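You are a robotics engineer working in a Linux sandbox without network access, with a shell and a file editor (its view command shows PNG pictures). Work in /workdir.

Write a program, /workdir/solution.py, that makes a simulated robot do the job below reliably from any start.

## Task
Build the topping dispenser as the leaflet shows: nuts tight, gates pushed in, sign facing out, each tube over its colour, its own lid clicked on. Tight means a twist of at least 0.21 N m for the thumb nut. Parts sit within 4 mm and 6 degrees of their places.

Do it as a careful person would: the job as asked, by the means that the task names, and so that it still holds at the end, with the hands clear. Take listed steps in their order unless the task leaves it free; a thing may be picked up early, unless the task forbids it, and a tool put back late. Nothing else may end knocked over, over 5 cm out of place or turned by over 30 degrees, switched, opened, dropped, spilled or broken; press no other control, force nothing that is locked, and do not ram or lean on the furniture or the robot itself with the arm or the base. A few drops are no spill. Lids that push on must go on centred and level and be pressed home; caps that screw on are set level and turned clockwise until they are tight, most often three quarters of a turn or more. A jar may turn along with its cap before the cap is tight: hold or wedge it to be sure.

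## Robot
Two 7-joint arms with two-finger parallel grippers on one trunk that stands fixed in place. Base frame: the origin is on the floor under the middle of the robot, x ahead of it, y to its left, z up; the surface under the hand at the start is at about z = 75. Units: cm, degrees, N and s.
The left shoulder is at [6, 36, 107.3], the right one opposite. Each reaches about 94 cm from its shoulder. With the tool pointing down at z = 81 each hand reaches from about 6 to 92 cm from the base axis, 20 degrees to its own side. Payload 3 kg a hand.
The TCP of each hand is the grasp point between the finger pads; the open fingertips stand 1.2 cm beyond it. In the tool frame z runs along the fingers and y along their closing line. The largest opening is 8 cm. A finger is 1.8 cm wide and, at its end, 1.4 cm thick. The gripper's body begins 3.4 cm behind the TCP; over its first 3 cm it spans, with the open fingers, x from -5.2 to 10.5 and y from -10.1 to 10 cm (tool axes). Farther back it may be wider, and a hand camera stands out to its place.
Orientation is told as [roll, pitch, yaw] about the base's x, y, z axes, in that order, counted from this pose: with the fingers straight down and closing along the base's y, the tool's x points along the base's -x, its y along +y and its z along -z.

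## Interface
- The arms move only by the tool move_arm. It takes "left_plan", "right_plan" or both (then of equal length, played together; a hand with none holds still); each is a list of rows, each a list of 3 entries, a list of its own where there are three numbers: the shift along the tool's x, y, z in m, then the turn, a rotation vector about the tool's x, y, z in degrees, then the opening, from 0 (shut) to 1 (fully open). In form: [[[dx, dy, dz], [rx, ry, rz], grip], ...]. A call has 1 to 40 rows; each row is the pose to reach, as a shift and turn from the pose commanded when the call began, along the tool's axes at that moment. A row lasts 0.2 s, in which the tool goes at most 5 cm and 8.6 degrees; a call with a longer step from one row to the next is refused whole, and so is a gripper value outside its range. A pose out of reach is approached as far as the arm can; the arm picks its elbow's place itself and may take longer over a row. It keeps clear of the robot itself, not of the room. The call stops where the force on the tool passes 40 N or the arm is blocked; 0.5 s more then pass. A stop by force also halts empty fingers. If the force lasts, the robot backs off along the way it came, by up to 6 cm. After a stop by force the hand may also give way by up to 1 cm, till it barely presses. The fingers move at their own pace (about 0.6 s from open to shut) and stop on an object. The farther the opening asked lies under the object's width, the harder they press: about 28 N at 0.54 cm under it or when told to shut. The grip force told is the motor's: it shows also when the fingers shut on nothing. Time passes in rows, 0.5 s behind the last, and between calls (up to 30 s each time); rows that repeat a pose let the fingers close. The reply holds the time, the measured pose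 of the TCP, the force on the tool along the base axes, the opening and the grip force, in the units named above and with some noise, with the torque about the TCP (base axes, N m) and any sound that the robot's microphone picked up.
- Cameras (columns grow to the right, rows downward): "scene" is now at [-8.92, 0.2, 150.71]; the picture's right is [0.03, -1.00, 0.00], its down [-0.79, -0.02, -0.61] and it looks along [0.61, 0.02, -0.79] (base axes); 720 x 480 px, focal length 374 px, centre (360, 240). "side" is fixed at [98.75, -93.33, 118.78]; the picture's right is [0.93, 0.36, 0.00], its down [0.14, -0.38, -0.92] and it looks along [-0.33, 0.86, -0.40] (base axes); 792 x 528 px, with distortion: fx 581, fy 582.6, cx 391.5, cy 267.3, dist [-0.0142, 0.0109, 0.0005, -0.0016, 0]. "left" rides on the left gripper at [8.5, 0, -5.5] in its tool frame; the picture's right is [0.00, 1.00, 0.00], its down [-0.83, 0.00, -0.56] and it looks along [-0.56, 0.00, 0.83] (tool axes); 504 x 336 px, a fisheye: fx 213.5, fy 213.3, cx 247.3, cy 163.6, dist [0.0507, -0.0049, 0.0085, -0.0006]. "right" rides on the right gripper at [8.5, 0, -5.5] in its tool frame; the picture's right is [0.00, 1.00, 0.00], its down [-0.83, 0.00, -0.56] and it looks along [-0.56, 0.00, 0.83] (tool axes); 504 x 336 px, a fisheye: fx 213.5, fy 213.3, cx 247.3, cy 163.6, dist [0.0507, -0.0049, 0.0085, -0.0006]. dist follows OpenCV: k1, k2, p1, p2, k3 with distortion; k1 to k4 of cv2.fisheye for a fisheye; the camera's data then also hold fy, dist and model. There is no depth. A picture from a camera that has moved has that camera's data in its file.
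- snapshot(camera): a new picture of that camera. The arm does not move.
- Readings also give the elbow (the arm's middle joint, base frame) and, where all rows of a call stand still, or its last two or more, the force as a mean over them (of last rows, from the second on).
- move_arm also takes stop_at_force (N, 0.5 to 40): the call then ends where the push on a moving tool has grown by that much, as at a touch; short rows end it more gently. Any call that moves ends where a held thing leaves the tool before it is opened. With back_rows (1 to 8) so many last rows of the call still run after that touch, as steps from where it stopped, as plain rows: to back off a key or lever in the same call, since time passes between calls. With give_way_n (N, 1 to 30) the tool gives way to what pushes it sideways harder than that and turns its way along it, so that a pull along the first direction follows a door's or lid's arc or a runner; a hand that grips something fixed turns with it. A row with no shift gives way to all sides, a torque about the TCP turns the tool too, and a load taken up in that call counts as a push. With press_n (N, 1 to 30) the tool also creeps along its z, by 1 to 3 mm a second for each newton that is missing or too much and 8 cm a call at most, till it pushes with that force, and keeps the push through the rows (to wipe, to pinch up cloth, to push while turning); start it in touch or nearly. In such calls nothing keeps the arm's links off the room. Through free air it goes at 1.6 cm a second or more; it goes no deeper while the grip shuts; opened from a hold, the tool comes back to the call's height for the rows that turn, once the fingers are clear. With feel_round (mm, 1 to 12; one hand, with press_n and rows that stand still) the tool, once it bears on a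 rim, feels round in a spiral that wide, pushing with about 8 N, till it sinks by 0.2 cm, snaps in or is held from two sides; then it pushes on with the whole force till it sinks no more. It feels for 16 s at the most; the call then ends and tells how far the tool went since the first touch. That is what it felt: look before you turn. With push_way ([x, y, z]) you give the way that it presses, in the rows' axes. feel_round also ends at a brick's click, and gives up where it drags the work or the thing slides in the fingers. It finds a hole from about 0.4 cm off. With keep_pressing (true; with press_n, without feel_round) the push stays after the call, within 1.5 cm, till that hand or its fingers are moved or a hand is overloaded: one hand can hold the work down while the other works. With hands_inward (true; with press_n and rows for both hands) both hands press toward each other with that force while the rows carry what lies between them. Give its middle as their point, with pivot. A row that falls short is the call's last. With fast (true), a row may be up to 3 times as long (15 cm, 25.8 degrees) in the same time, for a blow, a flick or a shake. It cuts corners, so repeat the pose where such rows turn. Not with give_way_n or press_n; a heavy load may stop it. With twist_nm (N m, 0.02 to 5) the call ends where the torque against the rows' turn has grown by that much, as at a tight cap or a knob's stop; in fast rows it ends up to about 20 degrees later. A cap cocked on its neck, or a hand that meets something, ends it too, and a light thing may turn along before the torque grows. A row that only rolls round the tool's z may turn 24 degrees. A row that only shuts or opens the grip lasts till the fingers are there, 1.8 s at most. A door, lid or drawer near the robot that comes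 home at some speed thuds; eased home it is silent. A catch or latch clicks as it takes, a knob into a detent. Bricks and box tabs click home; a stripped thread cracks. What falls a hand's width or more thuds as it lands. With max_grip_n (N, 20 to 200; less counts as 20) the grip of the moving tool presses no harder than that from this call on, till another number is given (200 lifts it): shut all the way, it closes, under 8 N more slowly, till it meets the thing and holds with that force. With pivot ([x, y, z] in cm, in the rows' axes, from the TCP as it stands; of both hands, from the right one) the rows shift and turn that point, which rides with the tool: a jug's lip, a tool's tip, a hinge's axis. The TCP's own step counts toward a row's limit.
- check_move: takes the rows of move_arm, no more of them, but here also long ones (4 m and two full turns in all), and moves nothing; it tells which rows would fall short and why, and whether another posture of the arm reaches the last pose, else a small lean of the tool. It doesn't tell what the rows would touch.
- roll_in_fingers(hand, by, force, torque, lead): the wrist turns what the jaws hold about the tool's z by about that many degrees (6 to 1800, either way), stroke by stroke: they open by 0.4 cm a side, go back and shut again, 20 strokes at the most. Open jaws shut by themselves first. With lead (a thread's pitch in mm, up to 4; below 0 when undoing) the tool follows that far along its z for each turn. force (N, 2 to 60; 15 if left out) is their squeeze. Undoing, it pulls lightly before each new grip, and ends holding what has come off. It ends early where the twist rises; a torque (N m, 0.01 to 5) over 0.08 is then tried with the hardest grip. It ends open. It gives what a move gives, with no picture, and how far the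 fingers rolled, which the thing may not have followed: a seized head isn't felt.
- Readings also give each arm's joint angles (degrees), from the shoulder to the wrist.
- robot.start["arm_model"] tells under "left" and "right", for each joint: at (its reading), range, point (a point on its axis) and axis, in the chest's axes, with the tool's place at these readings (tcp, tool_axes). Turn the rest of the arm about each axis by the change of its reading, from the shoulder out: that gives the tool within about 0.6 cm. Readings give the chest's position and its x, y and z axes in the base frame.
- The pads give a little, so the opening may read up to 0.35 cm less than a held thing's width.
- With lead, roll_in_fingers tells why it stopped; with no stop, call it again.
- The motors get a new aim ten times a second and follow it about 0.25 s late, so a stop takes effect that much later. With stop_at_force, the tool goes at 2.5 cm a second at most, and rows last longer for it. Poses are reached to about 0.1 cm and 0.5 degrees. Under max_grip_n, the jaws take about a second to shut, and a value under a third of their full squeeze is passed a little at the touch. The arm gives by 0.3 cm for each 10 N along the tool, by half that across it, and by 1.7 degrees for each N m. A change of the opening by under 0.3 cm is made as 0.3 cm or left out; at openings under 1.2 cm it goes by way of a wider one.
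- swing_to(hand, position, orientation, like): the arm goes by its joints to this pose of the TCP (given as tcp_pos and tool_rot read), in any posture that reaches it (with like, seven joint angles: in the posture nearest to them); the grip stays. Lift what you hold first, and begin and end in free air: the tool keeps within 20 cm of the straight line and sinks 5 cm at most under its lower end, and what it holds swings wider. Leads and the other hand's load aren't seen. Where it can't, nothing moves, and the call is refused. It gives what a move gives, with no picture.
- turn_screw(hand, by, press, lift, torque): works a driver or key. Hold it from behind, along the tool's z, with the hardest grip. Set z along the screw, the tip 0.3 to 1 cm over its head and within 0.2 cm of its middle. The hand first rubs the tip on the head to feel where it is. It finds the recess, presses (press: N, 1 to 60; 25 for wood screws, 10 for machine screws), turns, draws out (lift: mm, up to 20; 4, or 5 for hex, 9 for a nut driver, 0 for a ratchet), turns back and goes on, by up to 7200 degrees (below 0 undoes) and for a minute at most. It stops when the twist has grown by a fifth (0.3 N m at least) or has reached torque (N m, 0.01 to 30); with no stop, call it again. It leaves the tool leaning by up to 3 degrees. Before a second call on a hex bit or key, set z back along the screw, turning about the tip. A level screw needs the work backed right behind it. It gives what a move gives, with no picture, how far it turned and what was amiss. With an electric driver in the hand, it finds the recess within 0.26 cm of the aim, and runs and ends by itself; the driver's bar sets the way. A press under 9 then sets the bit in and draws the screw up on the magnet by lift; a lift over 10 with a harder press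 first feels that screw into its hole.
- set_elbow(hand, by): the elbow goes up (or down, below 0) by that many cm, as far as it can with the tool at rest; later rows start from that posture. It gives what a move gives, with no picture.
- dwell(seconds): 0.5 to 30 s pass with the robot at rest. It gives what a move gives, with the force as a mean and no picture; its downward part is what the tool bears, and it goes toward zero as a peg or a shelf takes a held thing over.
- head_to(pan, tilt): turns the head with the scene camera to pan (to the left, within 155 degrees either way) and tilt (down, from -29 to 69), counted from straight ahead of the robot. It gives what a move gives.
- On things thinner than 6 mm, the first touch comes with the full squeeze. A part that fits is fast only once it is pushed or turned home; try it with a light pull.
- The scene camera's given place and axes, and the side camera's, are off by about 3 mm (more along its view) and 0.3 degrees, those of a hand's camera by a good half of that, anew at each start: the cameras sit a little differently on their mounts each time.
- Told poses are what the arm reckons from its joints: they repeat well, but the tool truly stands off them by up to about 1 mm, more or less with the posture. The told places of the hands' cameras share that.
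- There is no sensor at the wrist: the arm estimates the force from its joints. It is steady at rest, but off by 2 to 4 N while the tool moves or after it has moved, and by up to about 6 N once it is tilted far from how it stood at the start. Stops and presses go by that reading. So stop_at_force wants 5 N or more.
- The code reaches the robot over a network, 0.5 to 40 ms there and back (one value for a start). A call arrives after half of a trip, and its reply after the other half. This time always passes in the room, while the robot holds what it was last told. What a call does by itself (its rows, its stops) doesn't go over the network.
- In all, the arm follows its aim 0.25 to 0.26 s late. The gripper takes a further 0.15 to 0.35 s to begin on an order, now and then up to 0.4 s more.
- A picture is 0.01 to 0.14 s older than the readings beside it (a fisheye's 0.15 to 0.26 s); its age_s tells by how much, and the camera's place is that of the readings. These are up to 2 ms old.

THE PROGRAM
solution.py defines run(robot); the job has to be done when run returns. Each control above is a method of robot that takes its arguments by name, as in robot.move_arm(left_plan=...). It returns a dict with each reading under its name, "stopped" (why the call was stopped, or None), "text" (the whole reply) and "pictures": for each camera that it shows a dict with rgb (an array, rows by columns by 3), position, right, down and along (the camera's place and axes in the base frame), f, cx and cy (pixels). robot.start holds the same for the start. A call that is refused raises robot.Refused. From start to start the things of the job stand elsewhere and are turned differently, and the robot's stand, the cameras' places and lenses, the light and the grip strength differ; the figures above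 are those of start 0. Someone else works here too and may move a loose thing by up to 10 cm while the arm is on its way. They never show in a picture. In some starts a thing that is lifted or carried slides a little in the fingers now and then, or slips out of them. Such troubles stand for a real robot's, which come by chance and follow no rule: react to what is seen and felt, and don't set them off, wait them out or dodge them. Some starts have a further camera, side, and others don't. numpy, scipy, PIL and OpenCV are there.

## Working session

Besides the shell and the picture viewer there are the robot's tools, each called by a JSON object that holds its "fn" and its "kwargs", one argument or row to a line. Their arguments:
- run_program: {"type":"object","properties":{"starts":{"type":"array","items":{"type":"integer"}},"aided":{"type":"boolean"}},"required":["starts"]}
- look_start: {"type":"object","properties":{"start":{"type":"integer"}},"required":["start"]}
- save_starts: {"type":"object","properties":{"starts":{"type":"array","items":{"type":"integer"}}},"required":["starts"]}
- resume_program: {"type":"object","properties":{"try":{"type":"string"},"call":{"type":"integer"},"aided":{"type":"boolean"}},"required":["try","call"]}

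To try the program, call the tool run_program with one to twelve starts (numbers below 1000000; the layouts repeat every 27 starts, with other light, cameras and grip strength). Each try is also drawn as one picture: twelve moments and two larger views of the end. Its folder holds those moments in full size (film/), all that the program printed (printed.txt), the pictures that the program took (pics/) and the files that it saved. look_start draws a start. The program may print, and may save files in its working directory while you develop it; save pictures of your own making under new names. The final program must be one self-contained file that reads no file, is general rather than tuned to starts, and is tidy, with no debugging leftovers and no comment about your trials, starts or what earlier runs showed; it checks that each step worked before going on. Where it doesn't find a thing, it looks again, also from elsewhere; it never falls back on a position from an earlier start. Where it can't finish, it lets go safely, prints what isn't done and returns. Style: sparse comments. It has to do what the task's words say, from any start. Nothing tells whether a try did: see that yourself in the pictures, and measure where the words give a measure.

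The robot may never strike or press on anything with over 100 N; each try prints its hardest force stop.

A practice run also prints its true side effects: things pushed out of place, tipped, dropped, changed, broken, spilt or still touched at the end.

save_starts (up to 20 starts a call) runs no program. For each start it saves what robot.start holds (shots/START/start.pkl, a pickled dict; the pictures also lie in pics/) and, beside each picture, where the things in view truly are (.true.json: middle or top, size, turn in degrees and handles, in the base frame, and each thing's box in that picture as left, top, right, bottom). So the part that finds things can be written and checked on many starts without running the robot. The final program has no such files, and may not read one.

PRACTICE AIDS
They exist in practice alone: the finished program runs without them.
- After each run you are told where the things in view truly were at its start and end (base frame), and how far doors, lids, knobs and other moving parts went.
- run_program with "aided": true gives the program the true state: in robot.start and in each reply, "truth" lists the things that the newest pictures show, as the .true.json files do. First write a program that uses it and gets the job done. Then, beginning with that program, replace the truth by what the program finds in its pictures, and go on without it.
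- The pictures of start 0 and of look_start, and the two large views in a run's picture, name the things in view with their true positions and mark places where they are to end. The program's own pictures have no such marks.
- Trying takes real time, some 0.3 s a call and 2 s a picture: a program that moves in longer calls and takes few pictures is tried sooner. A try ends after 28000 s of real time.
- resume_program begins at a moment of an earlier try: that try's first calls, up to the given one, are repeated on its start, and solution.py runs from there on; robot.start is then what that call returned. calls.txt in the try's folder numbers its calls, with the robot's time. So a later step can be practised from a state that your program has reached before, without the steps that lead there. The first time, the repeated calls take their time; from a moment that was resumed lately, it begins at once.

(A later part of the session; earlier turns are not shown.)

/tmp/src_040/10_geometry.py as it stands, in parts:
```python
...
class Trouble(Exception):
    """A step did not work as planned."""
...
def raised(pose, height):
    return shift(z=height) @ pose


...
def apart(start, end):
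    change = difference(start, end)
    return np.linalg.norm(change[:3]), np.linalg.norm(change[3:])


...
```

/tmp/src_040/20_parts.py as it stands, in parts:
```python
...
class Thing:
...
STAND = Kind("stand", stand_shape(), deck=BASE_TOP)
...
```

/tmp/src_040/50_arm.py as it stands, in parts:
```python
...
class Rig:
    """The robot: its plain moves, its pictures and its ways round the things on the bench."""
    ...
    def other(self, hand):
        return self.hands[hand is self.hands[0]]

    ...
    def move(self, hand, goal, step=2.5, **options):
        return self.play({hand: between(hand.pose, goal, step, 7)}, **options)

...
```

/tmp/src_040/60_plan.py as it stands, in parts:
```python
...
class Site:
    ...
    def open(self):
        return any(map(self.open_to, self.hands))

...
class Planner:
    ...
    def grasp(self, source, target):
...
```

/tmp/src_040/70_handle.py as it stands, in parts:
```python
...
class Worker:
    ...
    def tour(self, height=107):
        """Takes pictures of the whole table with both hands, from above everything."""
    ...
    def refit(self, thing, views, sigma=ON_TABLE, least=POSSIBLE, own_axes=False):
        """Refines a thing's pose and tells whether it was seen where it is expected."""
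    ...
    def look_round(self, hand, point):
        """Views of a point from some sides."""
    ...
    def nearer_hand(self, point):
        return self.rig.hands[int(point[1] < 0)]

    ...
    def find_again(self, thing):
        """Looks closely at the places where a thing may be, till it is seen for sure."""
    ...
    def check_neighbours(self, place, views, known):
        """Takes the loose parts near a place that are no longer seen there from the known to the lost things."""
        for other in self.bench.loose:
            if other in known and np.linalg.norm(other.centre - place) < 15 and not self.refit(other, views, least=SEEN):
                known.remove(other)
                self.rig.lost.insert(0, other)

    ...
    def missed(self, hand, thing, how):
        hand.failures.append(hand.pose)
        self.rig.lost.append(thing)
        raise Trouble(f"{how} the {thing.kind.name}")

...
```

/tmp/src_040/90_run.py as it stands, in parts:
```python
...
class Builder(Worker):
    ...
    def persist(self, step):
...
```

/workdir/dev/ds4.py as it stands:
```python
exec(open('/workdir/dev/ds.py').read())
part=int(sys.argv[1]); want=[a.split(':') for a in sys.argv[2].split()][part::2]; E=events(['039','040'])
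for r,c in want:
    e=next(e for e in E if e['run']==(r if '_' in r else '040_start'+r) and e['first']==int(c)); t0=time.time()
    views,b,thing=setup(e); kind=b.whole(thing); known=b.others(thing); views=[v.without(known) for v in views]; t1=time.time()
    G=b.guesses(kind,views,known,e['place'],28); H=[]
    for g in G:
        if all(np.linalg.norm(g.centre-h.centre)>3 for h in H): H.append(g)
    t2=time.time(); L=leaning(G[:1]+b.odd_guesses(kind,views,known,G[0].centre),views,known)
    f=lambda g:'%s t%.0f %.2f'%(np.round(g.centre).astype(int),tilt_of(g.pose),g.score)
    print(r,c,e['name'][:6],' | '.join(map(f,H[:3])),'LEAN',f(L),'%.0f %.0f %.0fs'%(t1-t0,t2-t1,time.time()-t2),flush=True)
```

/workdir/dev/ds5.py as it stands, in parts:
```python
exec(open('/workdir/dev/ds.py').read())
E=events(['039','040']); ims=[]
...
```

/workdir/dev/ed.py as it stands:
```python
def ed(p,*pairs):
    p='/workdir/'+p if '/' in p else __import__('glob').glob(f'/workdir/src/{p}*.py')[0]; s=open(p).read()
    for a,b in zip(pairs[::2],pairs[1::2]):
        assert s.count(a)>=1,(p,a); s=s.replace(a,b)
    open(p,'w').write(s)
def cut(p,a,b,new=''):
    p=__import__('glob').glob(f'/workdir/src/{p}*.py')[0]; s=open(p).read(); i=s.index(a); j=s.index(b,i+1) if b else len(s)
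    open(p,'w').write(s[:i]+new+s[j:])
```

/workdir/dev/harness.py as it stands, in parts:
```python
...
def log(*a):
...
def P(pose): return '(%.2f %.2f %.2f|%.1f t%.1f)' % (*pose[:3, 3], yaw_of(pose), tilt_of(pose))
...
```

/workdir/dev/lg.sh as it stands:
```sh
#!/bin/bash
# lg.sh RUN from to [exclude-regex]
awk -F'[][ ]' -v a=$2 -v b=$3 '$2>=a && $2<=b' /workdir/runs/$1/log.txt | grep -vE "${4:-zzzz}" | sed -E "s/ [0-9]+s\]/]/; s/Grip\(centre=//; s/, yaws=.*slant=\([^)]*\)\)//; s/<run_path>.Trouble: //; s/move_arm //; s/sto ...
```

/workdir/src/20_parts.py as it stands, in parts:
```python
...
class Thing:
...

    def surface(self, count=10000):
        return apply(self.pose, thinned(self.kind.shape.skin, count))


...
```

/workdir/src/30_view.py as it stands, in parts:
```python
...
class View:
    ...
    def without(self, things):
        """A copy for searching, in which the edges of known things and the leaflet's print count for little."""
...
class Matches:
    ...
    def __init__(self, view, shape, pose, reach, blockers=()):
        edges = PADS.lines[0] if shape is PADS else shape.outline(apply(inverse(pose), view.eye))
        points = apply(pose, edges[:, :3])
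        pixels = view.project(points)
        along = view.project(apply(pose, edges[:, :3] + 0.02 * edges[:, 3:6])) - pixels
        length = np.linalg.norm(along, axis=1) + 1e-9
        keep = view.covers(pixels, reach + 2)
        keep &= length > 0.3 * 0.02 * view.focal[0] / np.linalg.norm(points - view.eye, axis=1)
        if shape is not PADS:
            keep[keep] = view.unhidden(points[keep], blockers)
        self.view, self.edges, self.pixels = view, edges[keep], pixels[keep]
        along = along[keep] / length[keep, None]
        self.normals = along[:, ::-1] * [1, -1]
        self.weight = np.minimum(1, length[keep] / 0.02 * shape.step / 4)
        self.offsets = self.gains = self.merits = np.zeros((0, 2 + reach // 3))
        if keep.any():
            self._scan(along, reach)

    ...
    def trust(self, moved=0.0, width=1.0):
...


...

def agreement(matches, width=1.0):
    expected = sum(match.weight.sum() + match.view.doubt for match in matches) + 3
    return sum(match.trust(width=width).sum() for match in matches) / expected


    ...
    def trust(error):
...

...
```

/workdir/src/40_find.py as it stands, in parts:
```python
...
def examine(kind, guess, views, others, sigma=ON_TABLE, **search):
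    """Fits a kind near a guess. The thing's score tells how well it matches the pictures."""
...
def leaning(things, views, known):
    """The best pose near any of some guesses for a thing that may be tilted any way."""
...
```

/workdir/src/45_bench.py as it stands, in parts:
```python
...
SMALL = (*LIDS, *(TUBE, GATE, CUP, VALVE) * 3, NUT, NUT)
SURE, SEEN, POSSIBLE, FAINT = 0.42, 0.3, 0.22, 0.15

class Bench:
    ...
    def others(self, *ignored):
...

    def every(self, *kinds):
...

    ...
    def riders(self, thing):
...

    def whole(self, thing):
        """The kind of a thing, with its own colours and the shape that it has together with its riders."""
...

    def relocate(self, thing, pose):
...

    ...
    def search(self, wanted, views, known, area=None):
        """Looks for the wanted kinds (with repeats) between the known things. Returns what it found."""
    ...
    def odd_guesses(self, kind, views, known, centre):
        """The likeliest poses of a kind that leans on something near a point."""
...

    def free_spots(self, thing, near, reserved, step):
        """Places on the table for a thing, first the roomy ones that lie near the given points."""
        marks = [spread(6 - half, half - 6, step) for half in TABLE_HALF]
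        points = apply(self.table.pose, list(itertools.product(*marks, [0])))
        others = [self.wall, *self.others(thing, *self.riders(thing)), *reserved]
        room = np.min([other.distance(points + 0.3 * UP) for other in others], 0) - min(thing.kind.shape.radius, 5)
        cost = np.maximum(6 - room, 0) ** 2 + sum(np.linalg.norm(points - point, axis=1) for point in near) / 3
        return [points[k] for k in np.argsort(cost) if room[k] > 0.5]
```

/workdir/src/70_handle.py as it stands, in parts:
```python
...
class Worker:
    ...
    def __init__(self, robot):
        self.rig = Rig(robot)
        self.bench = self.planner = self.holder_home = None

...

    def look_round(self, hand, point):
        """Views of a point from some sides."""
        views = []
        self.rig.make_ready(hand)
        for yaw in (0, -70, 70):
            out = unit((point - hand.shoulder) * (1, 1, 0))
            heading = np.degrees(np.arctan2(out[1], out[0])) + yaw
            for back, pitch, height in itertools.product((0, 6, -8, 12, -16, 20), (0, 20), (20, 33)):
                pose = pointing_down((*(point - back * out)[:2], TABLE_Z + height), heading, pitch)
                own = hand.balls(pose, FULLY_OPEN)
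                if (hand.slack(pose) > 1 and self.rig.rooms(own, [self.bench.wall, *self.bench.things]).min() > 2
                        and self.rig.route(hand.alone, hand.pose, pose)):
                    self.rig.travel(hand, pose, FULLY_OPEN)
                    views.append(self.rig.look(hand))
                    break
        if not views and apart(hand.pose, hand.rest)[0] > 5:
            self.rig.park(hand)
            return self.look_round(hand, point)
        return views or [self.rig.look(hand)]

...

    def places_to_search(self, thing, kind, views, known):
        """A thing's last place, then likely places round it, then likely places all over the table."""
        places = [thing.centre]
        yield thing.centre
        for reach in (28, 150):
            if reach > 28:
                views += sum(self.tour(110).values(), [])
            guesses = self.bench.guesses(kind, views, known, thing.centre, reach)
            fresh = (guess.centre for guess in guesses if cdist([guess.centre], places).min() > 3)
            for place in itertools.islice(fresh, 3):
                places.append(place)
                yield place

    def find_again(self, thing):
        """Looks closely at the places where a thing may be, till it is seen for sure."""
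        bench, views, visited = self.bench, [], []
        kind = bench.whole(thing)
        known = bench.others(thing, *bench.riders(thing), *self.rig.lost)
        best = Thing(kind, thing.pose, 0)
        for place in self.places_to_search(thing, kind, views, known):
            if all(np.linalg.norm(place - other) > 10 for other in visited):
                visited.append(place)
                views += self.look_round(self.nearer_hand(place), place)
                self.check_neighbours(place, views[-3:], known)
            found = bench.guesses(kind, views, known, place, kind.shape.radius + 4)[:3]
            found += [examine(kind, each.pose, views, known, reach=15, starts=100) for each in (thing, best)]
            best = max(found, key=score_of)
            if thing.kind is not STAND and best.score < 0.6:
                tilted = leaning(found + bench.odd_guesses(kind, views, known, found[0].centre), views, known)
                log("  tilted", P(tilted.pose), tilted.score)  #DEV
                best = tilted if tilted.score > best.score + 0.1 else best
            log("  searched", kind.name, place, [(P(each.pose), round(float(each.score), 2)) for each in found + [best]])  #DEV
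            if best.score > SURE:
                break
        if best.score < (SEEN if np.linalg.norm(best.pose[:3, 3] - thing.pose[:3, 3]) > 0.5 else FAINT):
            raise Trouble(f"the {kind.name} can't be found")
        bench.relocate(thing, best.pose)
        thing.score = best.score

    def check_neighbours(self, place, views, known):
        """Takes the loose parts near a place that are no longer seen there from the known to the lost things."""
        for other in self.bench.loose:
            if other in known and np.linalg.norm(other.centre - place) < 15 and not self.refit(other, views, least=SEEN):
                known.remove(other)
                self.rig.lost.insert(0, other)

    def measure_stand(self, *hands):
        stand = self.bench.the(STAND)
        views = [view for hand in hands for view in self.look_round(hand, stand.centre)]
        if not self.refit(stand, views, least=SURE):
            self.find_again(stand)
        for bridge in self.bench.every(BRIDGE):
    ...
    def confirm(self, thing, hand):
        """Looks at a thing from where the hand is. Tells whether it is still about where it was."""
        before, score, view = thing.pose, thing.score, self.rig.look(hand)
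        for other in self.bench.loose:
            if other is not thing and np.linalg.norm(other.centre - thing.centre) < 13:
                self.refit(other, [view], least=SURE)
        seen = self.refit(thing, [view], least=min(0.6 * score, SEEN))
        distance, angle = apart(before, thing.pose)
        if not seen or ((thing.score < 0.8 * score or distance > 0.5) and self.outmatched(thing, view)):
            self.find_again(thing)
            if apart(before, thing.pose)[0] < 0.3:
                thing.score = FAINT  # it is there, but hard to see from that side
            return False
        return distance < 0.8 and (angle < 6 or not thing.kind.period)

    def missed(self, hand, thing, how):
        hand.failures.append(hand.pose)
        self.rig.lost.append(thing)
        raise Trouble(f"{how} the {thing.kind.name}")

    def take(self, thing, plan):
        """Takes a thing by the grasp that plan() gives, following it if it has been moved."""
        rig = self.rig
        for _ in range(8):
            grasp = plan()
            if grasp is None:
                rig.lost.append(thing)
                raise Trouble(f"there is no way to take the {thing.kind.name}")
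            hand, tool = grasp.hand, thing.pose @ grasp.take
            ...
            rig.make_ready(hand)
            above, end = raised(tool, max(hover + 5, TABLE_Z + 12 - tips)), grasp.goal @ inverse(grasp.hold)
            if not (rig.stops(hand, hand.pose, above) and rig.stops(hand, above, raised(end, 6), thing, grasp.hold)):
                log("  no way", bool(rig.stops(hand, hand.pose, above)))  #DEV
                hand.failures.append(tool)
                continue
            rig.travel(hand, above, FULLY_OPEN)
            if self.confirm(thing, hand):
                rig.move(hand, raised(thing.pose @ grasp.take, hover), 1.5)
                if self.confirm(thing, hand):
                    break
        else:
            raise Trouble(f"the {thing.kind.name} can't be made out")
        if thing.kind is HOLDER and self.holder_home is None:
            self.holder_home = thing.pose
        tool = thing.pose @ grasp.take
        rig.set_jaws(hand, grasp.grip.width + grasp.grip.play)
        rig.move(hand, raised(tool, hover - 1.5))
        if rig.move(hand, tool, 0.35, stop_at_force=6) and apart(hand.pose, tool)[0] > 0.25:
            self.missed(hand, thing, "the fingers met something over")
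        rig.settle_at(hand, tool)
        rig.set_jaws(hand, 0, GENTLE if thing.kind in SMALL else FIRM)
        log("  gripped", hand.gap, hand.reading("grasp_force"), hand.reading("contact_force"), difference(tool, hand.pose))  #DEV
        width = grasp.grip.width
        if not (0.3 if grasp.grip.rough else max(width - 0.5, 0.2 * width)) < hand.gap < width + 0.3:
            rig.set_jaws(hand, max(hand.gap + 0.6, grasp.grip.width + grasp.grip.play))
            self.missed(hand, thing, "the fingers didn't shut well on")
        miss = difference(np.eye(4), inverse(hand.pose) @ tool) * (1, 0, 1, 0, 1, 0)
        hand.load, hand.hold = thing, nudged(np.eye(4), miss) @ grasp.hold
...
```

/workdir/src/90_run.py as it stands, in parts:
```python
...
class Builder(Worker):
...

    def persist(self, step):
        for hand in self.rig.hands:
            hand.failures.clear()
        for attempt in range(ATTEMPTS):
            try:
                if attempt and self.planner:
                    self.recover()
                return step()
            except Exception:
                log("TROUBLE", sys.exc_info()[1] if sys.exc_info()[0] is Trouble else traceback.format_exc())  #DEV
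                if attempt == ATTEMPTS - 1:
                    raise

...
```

View /tmp/m.png

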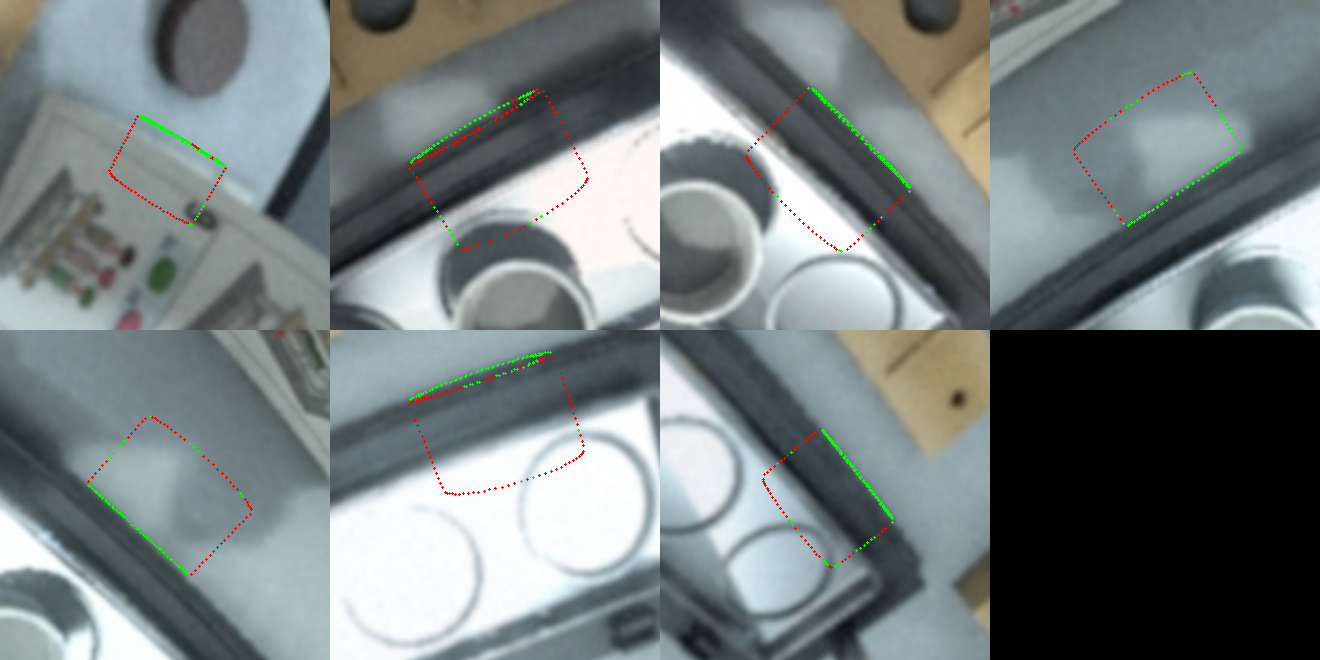

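```bash
cd /workdir && python - <<'E'
exec(open('dev/ed.py').read())
ed('30','''    expected = sum(match.weight.sum() + match.view.doubt for match in matches) + 3
    return sum(match.trust(width=width).sum() for match in matches) / expected''',
'''    expected = sum(match.weight.sum() + match.view.doubt for match in matches) + 3
    return sum(match.trust().sum() for match in matches) / expected''','def agreement(matches, width=1.0)','def agreement(matches)',
'''        self.offsets = self.gains = self.merits = np''','''        if view.doubt and 0 < len(self.weight) < 900:  # edges that fall on one another count once
            self.weight /= np.maximum(np.exp(-cdist(self.pixels, self.pixels, "sqeuclidean") / 4) @ self.weight, 1)
        self.offsets = self.gains = self.merits = np''')
E
W="0:312 1:1457 3:217 6:176 6:506 6:144 6:217 8:180 11:207 11:395 11:1052 11:561 14:177 14:533 26:395 039_start124:381 039_start127:702 17:1205"
time (python dev/ds4.py 0 "$W" > /tmp/a0 2>&1 & python dev/ds4.py 1 "$W" >/tmp/a1 2>&1; wait); cat /tmp/a0 /tmp/a1;  python dev/ds5.py "11:1052 039_start124:381 1:1457 6:506"
```

```text
0 312 cup [ 41 -27  77] t180 0.42 | [ 58 -15  79] t90 0.25 | [ 29 -14  78] t90 0.24 LEAN [ 41 -28  77] t27 0.62 0 3 4s
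3 217 cup [ 50 -13  77] t180 0.42 | [59  1 79] t180 0.29 | [ 36 -16  77] t180 0.28 LEAN [ 50 -13  77] t19 0.59 0 2 3s
6 506 thumb  [73 15 76] t0 0.36 | [46 26 79] t0 0.30 | [57  5 78] t90 0.27 LEAN [73 15 76] t18 0.42 0 2 3s
6 217 cup [62 -2 78] t180 0.33 | [ 61 -18  77] t180 0.31 | [57 -3 79] t180 0.28 LEAN [62 -2 79] t19 0.52 0 2 5s
11 207 cup [76  3 77] t180 0.34 | [55  4 77] t90 0.33 | [59  3 78] t180 0.33 LEAN [77  4 78] t141 0.39 0 2 4s
11 1052 tube [54 -2 80] t0 0.23 | [60  2 82] t0 0.19 | [57 -4 81] t0 0.17 LEAN [54 -1 80] t2 0.26 0 2 7s
14 177 cup [53 -5 77] t0 0.47 | [54  2 77] t90 0.30 | [ 46 -30  77] t180 0.29 LEAN [52 -5 77] t160 0.70 0 3 5s
26 395 thumb  [64 38 76] t0 0.62 | [74 25 76] t0 0.35 | [61  8 77] t180 0.33 LEAN [64 38 76] t2 0.63 0 1 2s
039_start127 702 tube [44 32 77] t90 0.23 | [52  3 80] t0 0.18 | [60 16 82] t0 0.15 LEAN [42 30 79] t36 0.45 2 6 6s
1 1457 brown  [51  5 76] t180 0.26 | [52  2 78] t90 0.25 | [56 28 78] t0 0.17 LEAN [51  4 77] t29 0.36 0 2 5s
6 176 cup [77 -8 77] t180 0.27 | [58  7 79] t90 0.27 | [ 61 -18  77] t180 0.26 LEAN [77 -8 78] t41 0.30 0 3 5s
6 144 cup [55  1 77] t0 0.38 | [35 -7 78] t90 0.33 | [55  9 77] t90 0.31 LEAN [54  1 78] t148 0.63 0 2 5s
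8 180 cup [53 13 78] t180 0.26 | [48 34 77] t0 0.26 | [58  6 79] t90 0.26 LEAN [53  8 78] t87 0.28 0 2 6s
11 395 thumb  [76  7 76] t90 0.50 | [76  4 76] t90 0.29 | [68 -6 77] t0 0.25 LEAN [76  7 76] t87 0.51 0 2 4s
11 561 valve  [79 10 78] t0 0.61 | [55 -5 77] t90 0.35 | [46 15 78] t0 0.32 LEAN [79 10 78] t1 0.61 0 17 6s
14 533 tube [56 37 82] t0 0.41 | [52 38 80] t90 0.16 | [64 14 82] t0 0.14 LEAN [56 38 82] t1 0.47 0 3 5s
039_start124 381 valve  [64 14 80] t103 0.27 | [63  9 80] t0 0.27 | [67 30 78] t180 0.25 LEAN [64 14 80] t121 0.33 0 11 7s
17 1205 tube [ 50 -25  80] t0 0.46 | [52 -2 81] t0 0.12 | [ 75 -25  80] t0 0.12 LEAN [ 50 -25  80] t1 0.48 0 3 5s
11 1052 (53.92 -1.94 75.00|-0.0 t0.0) 0.22518590289801882 old (63.20 4.56 88.43|-81.0 t29.7) 0.4184789100773506 0.42686194136299255
039_start124 381 (66.38 13.61 80.25|-94.4 t103.0) 0.2744128925322289 old (59.36 8.60 80.34|86.4 t103.0) 0.24083535775316192 0.3186534389894934
1 1457 (50.85 4.50 76.37|-0.0 t180.0) 0.25981889422300236 old (56.63 -2.01 79.39|62.5 t90.0) 0.04533142551157688 0.07482017809004175
6 506 (73.04 15.29 75.00|0.0 t0.0) 0.3551875576004188 old (64.72 4.02 78.77|0.0 t180.0) 0.2298825281277699 0.2963844858987887
real	1m33.685s
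user	2m39.558s
sys	0m0.471s
```

View /tmp/m.png

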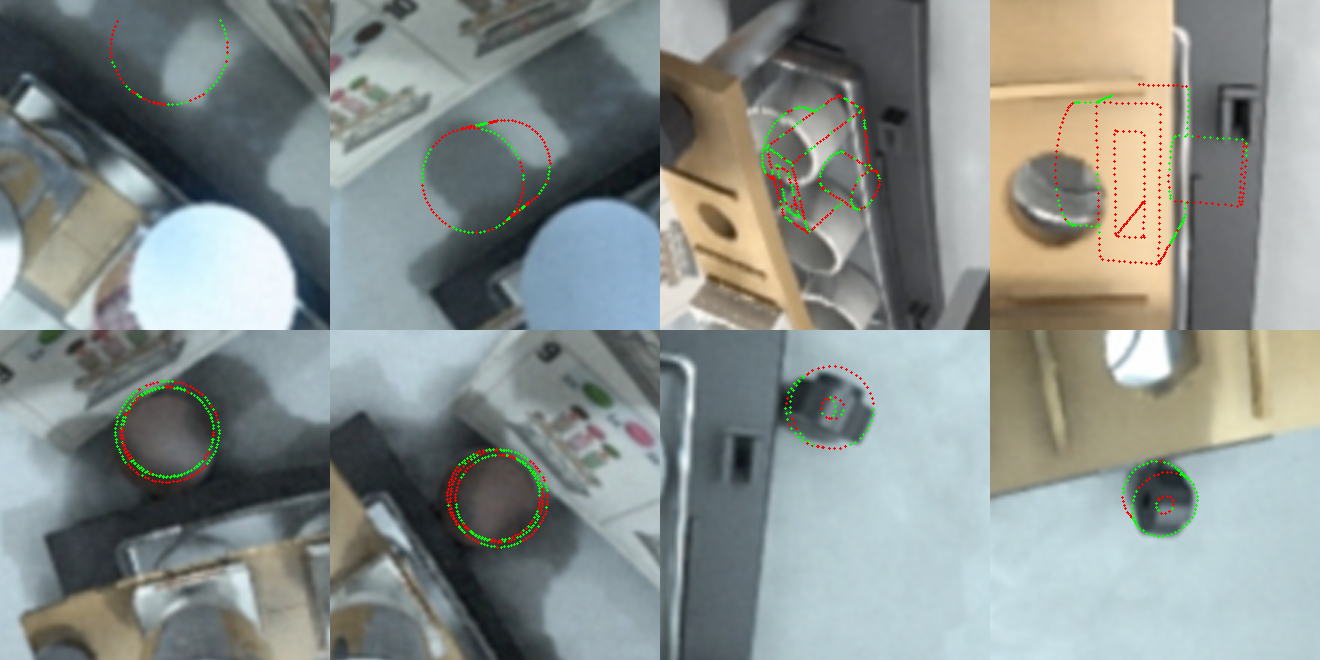

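```bash
cd /workdir && python - <<'E'
exec(open('dev/ed.py').read())
cut('70','    def places_to_search','    def check_neighbours','''    def find_again(self, thing):
        """Looks at a thing's last place, then at likely places round it and all over the table, till it is clearly seen."""
        bench, views, visited = self.bench, [], []
        kind, known = bench.whole(thing), bench.others(thing, *bench.riders(thing), *self.rig.lost)

        def inspect(guess, closely=False):
            if closely or all(np.linalg.norm(guess.centre - place) > 10 for place in visited):
                visited.append(guess.centre)
                fresh = self.look_round(self.nearer_hand(guess.centre), guess.centre, closely)
                self.check_neighbours(guess.centre, fresh, known)
                views.extend(view.without(known) for view in fresh)
            found = bench.best_near(guess, views, known)  #DEV
            log("  searched", kind.name, guess.centre, [(P(each.pose), round(float(each.score), 2)) for each in (guess, found)]); return found  #DEV
            return bench.best_near(guess, views, known)

        def credit(found):
            return found.score * 0.85 ** sum(np.linalg.norm(found.centre - place) < 2.5 for place in self.blanks)

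        seen = [inspect(Thing(kind, thing.pose))]
        for reach, enough in ((28, CLEAR), (150, SURE)):
            if max(map(credit, seen)) < enough:
                if reach > 28:
                    views.extend(view.without(known) for own in self.tour(110).values() for view in own)
                guesses = bench.guesses(kind, views, known, thing.centre, reach)
                for guess in [each for k, each in enumerate(guesses) if not any(map(each.is_near, guesses[:k]))][:5]:
                    if max(map(credit, seen)) < min(CLEAR, 1.8 * guess.score):
                        seen.append(inspect(guess))
        seen.sort(key=credit, reverse=True)
        if seen[0].score < 0.6 and thing.kind in SMALL:
            seen = [inspect(each, True) for k, each in enumerate(seen[:3])
                    if credit(each) >= 0.8 * credit(seen[0]) and not any(map(each.is_near, seen[:k]))]
        best = max(seen, key=credit)
        if best.score < (SEEN if apart(best.pose, thing.pose)[0] > 0.5 else FAINT):
            raise Trouble(f"the {kind.name} can't be found")
        bench.relocate(thing, best.pose)
        thing.score = best.score

''')
ed('70','''    def look_round(self, hand, point):
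        """Views of a point from some sides."""
        views = []
''','''    def look_round(self, hand, point, closely=False):
        """Views of a point from some sides."""
        views, heights = [], (10, 14, 20, 33) if closely else (20, 33)
''','(0, 20), (20, 33)):','(0, 20), heights):',
'''        self.rig = Rig(robot)
''','''        self.rig, self.blanks = Rig(robot), []
''',
'''        seen = self.refit(thing, [view], least=min(0.6 * score, SEEN))
''','''        seen = self.refit(thing, [view], least=min(0.6 * score, SEEN))
        seen = seen and sum(map(thing.is_near, self.bench.every(thing.kind))) == 1
''',
'''        hand.failures.append(hand.pose)
        self.rig.lost''','''        hand.failures.append(hand.pose)
        self.blanks.append(thing.centre)
        self.rig.lost''',
'''                rig.move(hand, raised(thing.pose @ grasp.take, hover), 1.5)
''','''                self.reach_down(hand, thing, raised(thing.pose @ grasp.take, hover), 0.5, 14)
''',
'''        rig.move(hand, raised(tool, hover - 1.5))
        if rig.move(hand, tool, 0.35, stop_at_force=6) and apart(hand.pose, tool)[0] > 0.25:
            self.missed(hand, thing, "the fingers met something over")
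''','''        self.reach_down(hand, thing, raised(tool, hover - 1.5), 0.5, 14)
        self.reach_down(hand, thing, tool, 0.35, 6)
''',
'''    def take(self, thing, plan):''','''    def reach_down(self, hand, thing, goal, step, force):
        if self.rig.move(hand, goal, step, stop_at_force=force) and apart(hand.pose, goal)[0] > 0.25:
            self.missed(hand, thing, "the fingers met something over")

    def take(self, thing, plan):''',
'''            raise Trouble(f"the {thing.kind.name} can't be made out")''','''            self.missed(hand, thing, "the camera can't make out")''')
ed('90','''    def persist(self, step):
''','''    def persist(self, step):
        self.blanks.clear()
''')
ed('20','''    def surface(self, count=10000):''','''    def is_near(self, other):
        return np.linalg.norm(self.centre - other.centre) < 0.9 * min(self.kind.shape.radius, 3.5)

    def surface(self, count=10000):''')
ed('45','SURE, SEEN, POSSIBLE, FAINT = 0.42,','CLEAR, SURE, SEEN, POSSIBLE, FAINT = 0.52, 0.42,',
'''    def free_spots''','''    def best_near(self, guess, views, known):
        """The pose near a guess that the views bear out best, be it at rest or leaning."""
        kind = guess.kind
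        found = self.guesses(kind, views, known, guess.centre, kind.shape.radius + 4)[:3]
        found.append(examine(kind, guess.pose, views, known, reach=15, starts=100))
        best = max(found, key=score_of)
        if kind.name == STAND.name:
            return best
        centre = (best if best.score > SURE else guess).centre
        tilted = leaning(found + self.odd_guesses(kind, views, known, centre), views, known)
        return tilted if tilted.score > best.score + 0.07 else best

    def free_spots''')
E
sed -n 95,322p src/50_arm.py
```

```text
        """The joint angles with the elbow up, the slack to their limits, and the elbow, wrist and forearm axis."""
        along = pose[:3, 2]
        flange = pose[:3, 3] - FLANGE_TO_TCP * along
        crank = unit((flange - self.shoulder) * (1, 1, 0))
        for _ in range(3):
            offset = flange - WRIST_OFFSET * crank - self.shoulder
            reach, out = np.linalg.norm(offset), unit(offset * (1, 1, 0))
            corner = np.arccos(np.clip((FOREARM ** 2 + reach ** 2 - UPPER_ARM ** 2) / (2 * FOREARM * reach), -1, 1))
            dip = corner - np.arcsin(offset[2] / reach)
            bend = np.arctan2(-along[2], along @ out) - dip - FOREARM_KINK
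            slope = dip + FOREARM_KINK + min(bend - 0.2, 0)
            forearm = np.cos(slope) * out - np.sin(slope) * UP
            crank = unit(forearm - along * (forearm @ along))
        wrist = self.shoulder + offset
        elbow = wrist + FOREARM * (np.sin(dip) * UP - np.cos(dip) * out)
        left = np.array([-out[1], out[0], 0])
        lift = np.degrees(np.arctan2((elbow - self.shoulder) @ out, elbow[2] - self.shoulder[2])) - 14.6
        twist = np.degrees(np.arctan2(along @ left, -along @ (np.sin(slope) * out + np.cos(slope) * UP)))
        roll = np.degrees(np.arctan2(-crank @ pose[:3, 1], -crank @ pose[:3, 0]))
        joints = [-self.side * np.degrees(np.arctan2(out[1], out[0])), lift, 0, 90 + np.degrees(slope) - lift,
                  -self.side * twist, np.degrees(np.arccos(forearm @ along)), wrapped(self.side * roll + 45) - 45]
        slack = min(71.7 - reach, reach - 23.5, (np.degrees(bend) - 10) / 3, (80 - abs(twist)) / 5,
                    (140 - joints[5]) / 3, (154 - abs(joints[6] + 45)) / 4)
        return joints, slack, (elbow, wrist, forearm)

    def slack(self, pose):
        return self.posture(pose)[1]

    def chain(self, joints):
        """The tool's pose, and a point and the axis of each joint."""
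        frame, points, axes = shift(*self.rig.reply["chest position"]), [], []
        for point, axis, angle in zip(self.model["point"], self.model["axis"], joints - self.model["at"]):
            points.append(apply(frame, point))
            axes.append(frame[:3, :3] @ axis)
            frame = frame @ shift(*point) @ turn(*axis * angle) @ shift(*-point)
        tool = shift(*self.model["tcp"])
        tool[:3, :3] = self.model["tool_axes"].T
        return frame @ tool, np.array(points), np.array(axes)

    def follow(self, path):
        """The arm's places along a path as the robot's least joint motion leads it, or None near a limit.

        At a joint's limit the robot would throw its elbow aside.
        """
        joints, arms = self.reading("joint angles"), []
        if max(apart(self.pose, path[0])) > 10:
            joints = np.array(self.posture(path[0])[0])
        low, high = self.model["range"].T
        margins = np.minimum(JOINT_MARGINS, np.minimum(joints - low, high - joints) - 1.5).clip(-0.5)
        for pose in path:
            for _ in range(2 if arms else 6):
                tool, points, axes = self.chain(joints)
                jacobian = np.vstack([np.radians(np.cross(axes, tool[:3, 3] - points)).T, axes.T])
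                joints = joints + jacobian.T @ np.linalg.solve(jacobian @ jacobian.T + 1e-4 * np.eye(6),
                                                               difference(tool, pose))
            if (np.minimum(joints - low, high - joints) < margins).any():
                return None
            arms.append((points[3], points[4], axes[4] * np.sign(axes[4] @ (points[4] - points[3]))))
        return arms

    def balls(self, pose, gap, arm=None):
        elbow, wrist, forearm = arm or self.posture(pose)[2]
        aside = self.side * unit(np.cross(pose[:3, 2], forearm))
        link = np.column_stack([wrist + FOREARM_BALLS[:, :2] @ [-forearm, aside], FOREARM_BALLS[:, 2]])
        hand = hand_balls(round(gap, 1)).copy()
        hand[:, :3] = apply(pose, hand[:, :3])
        return np.vstack([hand, link, balls(elbow + np.outer((-5, 0, 5), unit(np.cross(wrist - elbow, forearm))), 7.3)])


class Passage:
    """A frame's way to a goal. The team tells where each tool is in that frame, and the hold where the load is."""

    def __init__(self, rig, team, start, goal, load, hold):
        self.rig, self.team, self.start, self.goal = rig, team, start, goal
        carried = [load, *rig.bench.riders(load)] if load else []
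        self.things = [rig.bench.wall, *rig.bench.others(*carried)]
        self.least_slack = min(0, self.slack(start) - 0.2, self.slack(goal) - 0.2)
        self.cargo, self.lowest = np.zeros((0, 3)), TABLE_Z + 14.5
        if load:
            skins = [apply(hold @ inverse(load.pose), thing.surface(300)) for thing in carried]
            self.cargo = np.vstack(skins)
            hang = max(pose[2, 3] - apply(pose, self.cargo)[:, 2].min() for pose in (start, goal))
            self.lowest = TABLE_Z + 2 + max(hang, np.ptp(apply(start, skins[0])[:, 2]) - 0.3 if len(team) == 1 else 0)

    def slack(self, pose):
        return min(hand.slack(pose @ offset) for hand, offset in self.team.items())

    def room(self, pose, arms=(None, None), level=True):
        tools = {hand: pose @ offset for hand, offset in self.team.items()}
        own = [hand.balls(tools[hand], max(hand.gap, hand.opening), arm) + (0, 0, 0, 0.01 * level)
               for hand, arm in zip(tools, arms)]
        own.append(balls(apply(pose, self.cargo), 0.01))
        return min(*self.rig.rooms(np.vstack(own), self.things), self.rig.arms_apart(tools))

    def passes(self, before, pose, arms, need, level):
        space, midway = self.room(pose, arms, level), nudged(before, difference(before, pose) / 2)
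        return space > need and (space == 3 or self.room(midway, arms, level) > need)

    def free(self, up, across, down):
        path = [self.start] + up + across + down
        if min(map(self.slack, path)) <= self.least_slack:
            return False
        arms = [hand.follow([pose @ offset for pose in path]) for hand, offset in self.team.items()]
        if not all(arms):
            return False
        states = list(zip(path, zip(*arms)))
        aloft = min(self.room(*states[k]) for k in (len(up), -len(down) - 1))
        needs = ([(min(0.2, self.room(*states[0], False) - 0.3), False)] * len(up)
                 + [(np.clip(aloft - 0.3, 0.2, 1.2), True)] * len(across)
                 + [(np.clip(self.room(*states[-1], False) - 0.3, 0, 0.2), False)] * len(down))
        return all(self.passes(before, *state, *need) for before, state, need in zip(path, states[1:], needs))

    def rise(self, pose, height):
        way = between(pose, raised(pose, max(height - pose[2, 3], 0)), 2.6 / len(self.team), 7)
        return list(itertools.takewhile(lambda each: self.slack(each) > self.least_slack + 0.1, [pose] + way))

    def level_way(self):
        """A way up, across and down that keeps clear of everything, or None."""
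        home, pace = np.mean([hand.shoulder[:2] for hand in self.team], axis=0) * 0.6 + (56, 0), 1 / len(self.team)
        for detour, height, long_way in itertools.product((0, 0.4, 1), self.lowest + RISES, (0, 1)):
            up, down = self.rise(self.start, height), self.rise(self.goal, height)[::-1]
            across = between(up[-1], down[0], (2.8 if detour else 3.8) * pace, 7.5 * pace, long_way)
            if detour:
                bulge = ((*home, height) - across[len(across) // 2][:3, 3]) * (detour, detour, 1)
                across = bulged(across + across[-1:] * int(np.linalg.norm(bulge) * 2 - len(across)), bulge)
            if self.free(up[1:], across, down[1:]):
                return up[1:] + across + down[1:]
        return None

    def floor(self, pose):
        """The least height at which a pose has room, also for a load that has slid down a little."""
        need = min(self.room(pose) - 0.3, 2.2)
        lower = (raised(pose, height - pose[2, 3]) for height in np.arange(self.lowest, pose[2, 3], 1.5))
        height = next((low for low in lower if self.slack(low) > self.least_slack and self.room(low) > need), pose)[2, 3]
        return min(height + min((height - self.lowest) / 4, 1.5), pose[2, 3])

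    def sagging(self, track):
        """The way up, across and down under a level track that rises as late and sinks as early as it can."""
        heights = np.array([self.start[2, 3], *map(self.floor, track), self.goal[2, 3]])
        heights = np.minimum(np.maximum.accumulate(heights), np.maximum.accumulate(heights[::-1])[::-1])
        corners = [raised(pose, height - pose[2, 3]) for pose, height in zip(track, heights[1:])]
        return (through([self.start, corners[0]], 2.6, 7), through(corners, 0.6, 1.1)[::-7][::-1],
                through([corners[-1], self.goal], 2.6, 7))

    def hazard(self, path):
        edges = sum(not on_table(self.rig.bench.table, pose[:3, 3], 8) for pose in path)
        return 3 * edges + sum(np.clip(pose[2, 3] - self.lowest, 0.3, 8) for pose in path)

    def low_way(self):
        """A way on which the load would have little to fall and is off the table's edges, or None."""
        path = self.level_way()
        if path is None:
            return None
        top, aside = max(pose[2, 3] for pose in path), np.cross(UP, (self.goal - self.start)[:3, 3])
        level = [raised(pose, top - pose[2, 3]) for pose in [self.start] + path]
        track = through(level, 2, 4)
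        ways = [self.sagging(level[:1] + bulged(track, share * aside)) for share in BULGES if track and top > self.lowest + 2]
        return next((sum(way, []) for way in sorted(ways, key=lambda way: self.hazard(sum(way, []))) if self.free(*way)), path)


class Rig:
    """The robot: its plain moves, its pictures and its ways round the things on the bench."""

    def __init__(self, robot):
        self.robot, self.reply = robot, dict(robot.start)
        self.hands = [Hand(self, "left"), Hand(self, "right")]
        self.bench, self.lost, self.heard = None, [], ""

    def other(self, hand):
        return self.hands[hand is self.hands[0]]

    def call(self, control, **arguments):
        try:
            reply = getattr(self.robot, control)(**arguments)
        except self.robot.Refused as refusal:
            raise Trouble(f"{control} was refused: {refusal}") from None
        self.reply.update(reply)
        self.heard += "".join(line for line in reply["text"].splitlines() if line.startswith("heard"))
        for hand in self.hands:
            if hand.load:
                self.bench.relocate(hand.load, hand.pose @ hand.hold)
        return reply

    def plans(self, paths):
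        length, plans = max(map(len, paths.values())), {}
        for hand, path in paths.items():
            back = inverse(hand.pose)
            steps = [back @ path[min(k, len(path) - 1)] for k in range(length)]
            plans[f"{hand.name}_plan"] = [[(step[:3, 3] / 100).tolist(), rotvec(step).tolist(),
                                           float(np.clip(hand.opening / FULLY_OPEN, 0, 1))] for step in steps]
        return plans

    def safe(self, hand, path, room):
        """Whether a path keeps the joints off their limits and the arm off the tall things."""
        arms = hand.follow(path)
        if not arms or not self.bench:
            return bool(arms)
        rooms = [self.rooms(hand.balls(pose, 0, arm)[-ARM_BALLS:], self.bench.tall).min() for pose, arm in zip(path, arms)]
        return min(rooms) > min(room, rooms[0] - 0.2)

    def play(self, paths, **options):
        """Runs the hands along their paths. Tells whether a touch that was asked for has ended the move."""
        for hand, path in paths.items():
            if not self.safe(hand, [hand.pose] + path, 0.2):
                self.raise_elbow(hand, 0)
                if not self.safe(hand, [hand.pose] + path, -0.4):
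                    hand.failures.append(path[-1])
                    raise Trouble("a move wouldn't be safe for the arm")
        for first in range(0, max(map(len, paths.values())), 40):
            part = {hand: path[first:first + 40] or [hand.pose] for hand, path in paths.items()}
            reply = self.call("move_arm", **self.plans(part), **options)
            stopped = reply["stopped"]
            for hand in paths:
                if hand.load and (hand.gap < 0.35 * hand.grip.width or "left the tool" in (stopped or "")):
                    self.bench.drop(hand.load)
                    self.lost.append(hand.load)
                    hand.load = None
                    raise Trouble(f"the {self.lost[-1].kind.name} has slipped")
            if "out of reach" in reply["text"]:
                raise Trouble("a pose was out of reach")
            if stopped and not options:
                raise Trouble(f"a move was stopped: {stopped}")
            if stopped:
                return True
        return False

    def move(self, hand, goal, step=2.5, **options):
        return self.play({hand: between(hand.pose, goal, step, 7)}, **options)
```

```bash
cd /workdir && python - <<'E'
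import glob,re,collections
C=collections.Counter()
for f in sorted(glob.glob('runs/03[0-9]_start*/log.txt')+glob.glob('runs/040_start*/log.txt')):
    L=open(f).read().split('\n'); cur=None
    for l in L:
        m=re.search(r' take bridge .*centre=\(([^)]*)\), width=([\d.]+).*lean (\d+)',l)
        if m: cur=(m[1].split(', ')[2],m[2],m[3]); gap=None
        elif cur and 'gripped' in l: gap=float(l.split('gripped')[1].split()[0])
        elif cur and ('TROUBLE' in l or 'seated' in l or ' take ' in l):
            C[cur+(('T:'+l.split('TROUBLE')[1][:22]+f[5:17]) if 'TROUBLE' in l else 'ok',gap and round(gap,1))]+=1; cur=None
for k in sorted(C,key=str): print(k,C[k])
E
W=200 dev/lg.sh 040_start3 596 603 hold;  W=200 dev/lg.sh 040_start3 620 628 hold; sed -n 1,50p src/50_arm.py
```

```text
[596] swing_to {hand: left, position: [46.0, 50.0, 112.0], orientation: [0, 0, 0], like: [-19.28, -23.68, 0.0, 135.38, -0.0, 68.3, -19.28]} left [45.98, 50.0, 111.97] F [-0.9, 1.0, 0.3] gap 7.98 
[598] refit valve body (58.04 31.29 75.65|-89.7 t0.0) [0.06 0.05 0. 0. 0. 0.31] 0.59
[598] refit thumb nut (67.19 29.60 75.00|0.0 t0.0) [ 0.04 -0. 0. 0. 0. 0.01] 0.62
[600] refit valve body (58.01 31.30 75.65|-89.7 t0.0) [-0.04 0.01 0. 0. 0. 0.03] 0.42
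[600] refit thumb nut (67.18 29.57 75.00|0.0 t0.0) [-0.01 -0.02 0. 0. 0. 0. ] 0.66
[603] {stop: 6} left [67.25, 29.62, 79.44] F [1.6, 3.7, -0.4] gap 4.59 stopped in row 3 (left hand): the force on the tool changed by as much as was asked; the commanded pose now lies on the rows line
[603] TROUBLE the fingers met something over the thumb nut
[621] refit valve body (58.02 31.25 75.65|-90.1 t0.0) [-0.02 -0.04 0. 0. 0. -0.38] 0.61
[621] refit slide gate (56.38 37.78 77.75|159.6 t0.0) [-0. 0.01 0. 0. 0. -0.74] 0.62
[621] tilted (67.21 29.52 74.89|-133.5 t2.5) 0.55
[621] searched thumb nut [67.18 29.57 75.89] [((67.20 29.58 75.00|0.0 t0.0), 0.54), ((66.63 29.71 76.77|0.0 t180.0), 0.32), ((63.60 25.40 78.37|-0.0 t180.0), 0.29), ((67.20 29.58 75.00|0.0 t0.0), 0.54
[621] take thumb nut (67.20 29.58 75.00|0.0 t0.0) left (0, 0, 1.6), width=2.95 lean 20 17.27
[623] refit valve body (58.08 31.31 75.65|-89.9 t0.0) [0.06 0.06 0. 0. 0. 0.14] 0.60
[623] refit thumb nut (67.20 29.61 75.00|0.0 t0.0) [0.01 0.03 0. 0. 0. 0.01] 0.59
[625] refit valve body (58.05 31.31 75.65|-89.8 t0.0) [-0.04 -0. 0. 0. 0. 0.15] 0.40
[625] refit thumb nut (67.21 29.59 75.00|0.0 t0.0) [ 0.01 -0.02 0. 0. 0. 0. ] 0.66
[628] {stop: 6} left [67.34, 29.63, 79.48] F [1.0, 1.6, -1.1] gap 4.59 stopped in row 3 (left hand): the force on the tool changed by as much as was asked; the commanded pose now lies on the rows line
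[628] TROUBLE the fingers met something over the thumb nut


# ---------------------------------------------------------------- arms

FINGERS_DOWN = np.diag([-1.0, 1.0, -1.0, 1.0])
UPPER_ARM, FOREARM, FOREARM_KINK = 32.66, 39.28, np.radians(12.1)
WRIST_OFFSET, FLANGE_TO_TCP = 8.8, 21.0
FOREARM_BALLS = np.array([(0, 0, 5.7), (0, 4, 5.7), (0, 8, 6), (5, 9, 4.8), (10, 8, 4.6), (15, 6.5, 5), (19, 3.5, 6.2),
                          (23, 0, 6.5), (29, 0, 6.5)])  # back from the wrist, toward the side link, radius
ARM_BALLS = 18
JOINT_MARGINS = (8, 8, 8, 2, 8, 8, 6)
RISES = np.array([0, 3, 6, 10, 15, 21, 28])
BULGES = (0, -0.2, 0.2, -0.4, 0.4)
FULLY_OPEN, FINGERTIP = 8.0, 1.2
GENTLE, FIRM = 20, 200
PICTURE_AGE = 0.4


def pointing_down(position, yaw=0.0, pitch=0.0, roll=0.0):
    return shift(*position) @ turn(z=yaw) @ turn(y=pitch) @ turn(x=roll) @ FINGERS_DOWN


def lean_of(tool):
    return 180 - tilt_of(tool)


def balls(points, radius):
    return np.column_stack([points, np.full(len(points), radius)])


@lru_cache(maxsize=None)
def hand_balls(gap):
    """The hand and the last link as balls (x, y, z, radius) in the tool frame."""
    body = [Box(span(2.2), span(10), (-5, -3.5)), Box(span(2.9), span(10), (-10.5, -5.5)),
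            Box((-5.1, -3), span(1.5), (-7.7, -4.1)), Box((7.5, 10.4), span(1.4), (-8, -4.7)),
            Box((3, 8), span(1), (-10, -7.5))]
    parts = [balls(solid.skin(1.0), 0.3) for solid in body]
    for side in SIDES:
        for thickness, z in ((1.4, (-0.9, 1.2)), (1.9, (-1.9, -1.3)), (2.5, (-3.4, -2.2))):
            parts.append(balls(Box(span(0.9), (side * gap / 2, side * (gap / 2 + thickness)), z).skin(0.5), 0))
    parts += [balls([(0, 0, z) for z in (-13, -17, -21, -25)], 5), balls([(-5, 5 * side, -12.6) for side in SIDES], 2.5)]
    return np.vstack(parts)


def coarse(own):
    """Fewer and larger balls for an arm."""
    return np.vstack([own[:-ARM_BALLS:7] + (0, 0, 0, 0.5), own[-ARM_BALLS:]])


def clearance(first, second):Traceback (most recent call last):
  File "<stdin>", line 8, in <module>
ValueError: could not convert string to float: 'well'
```

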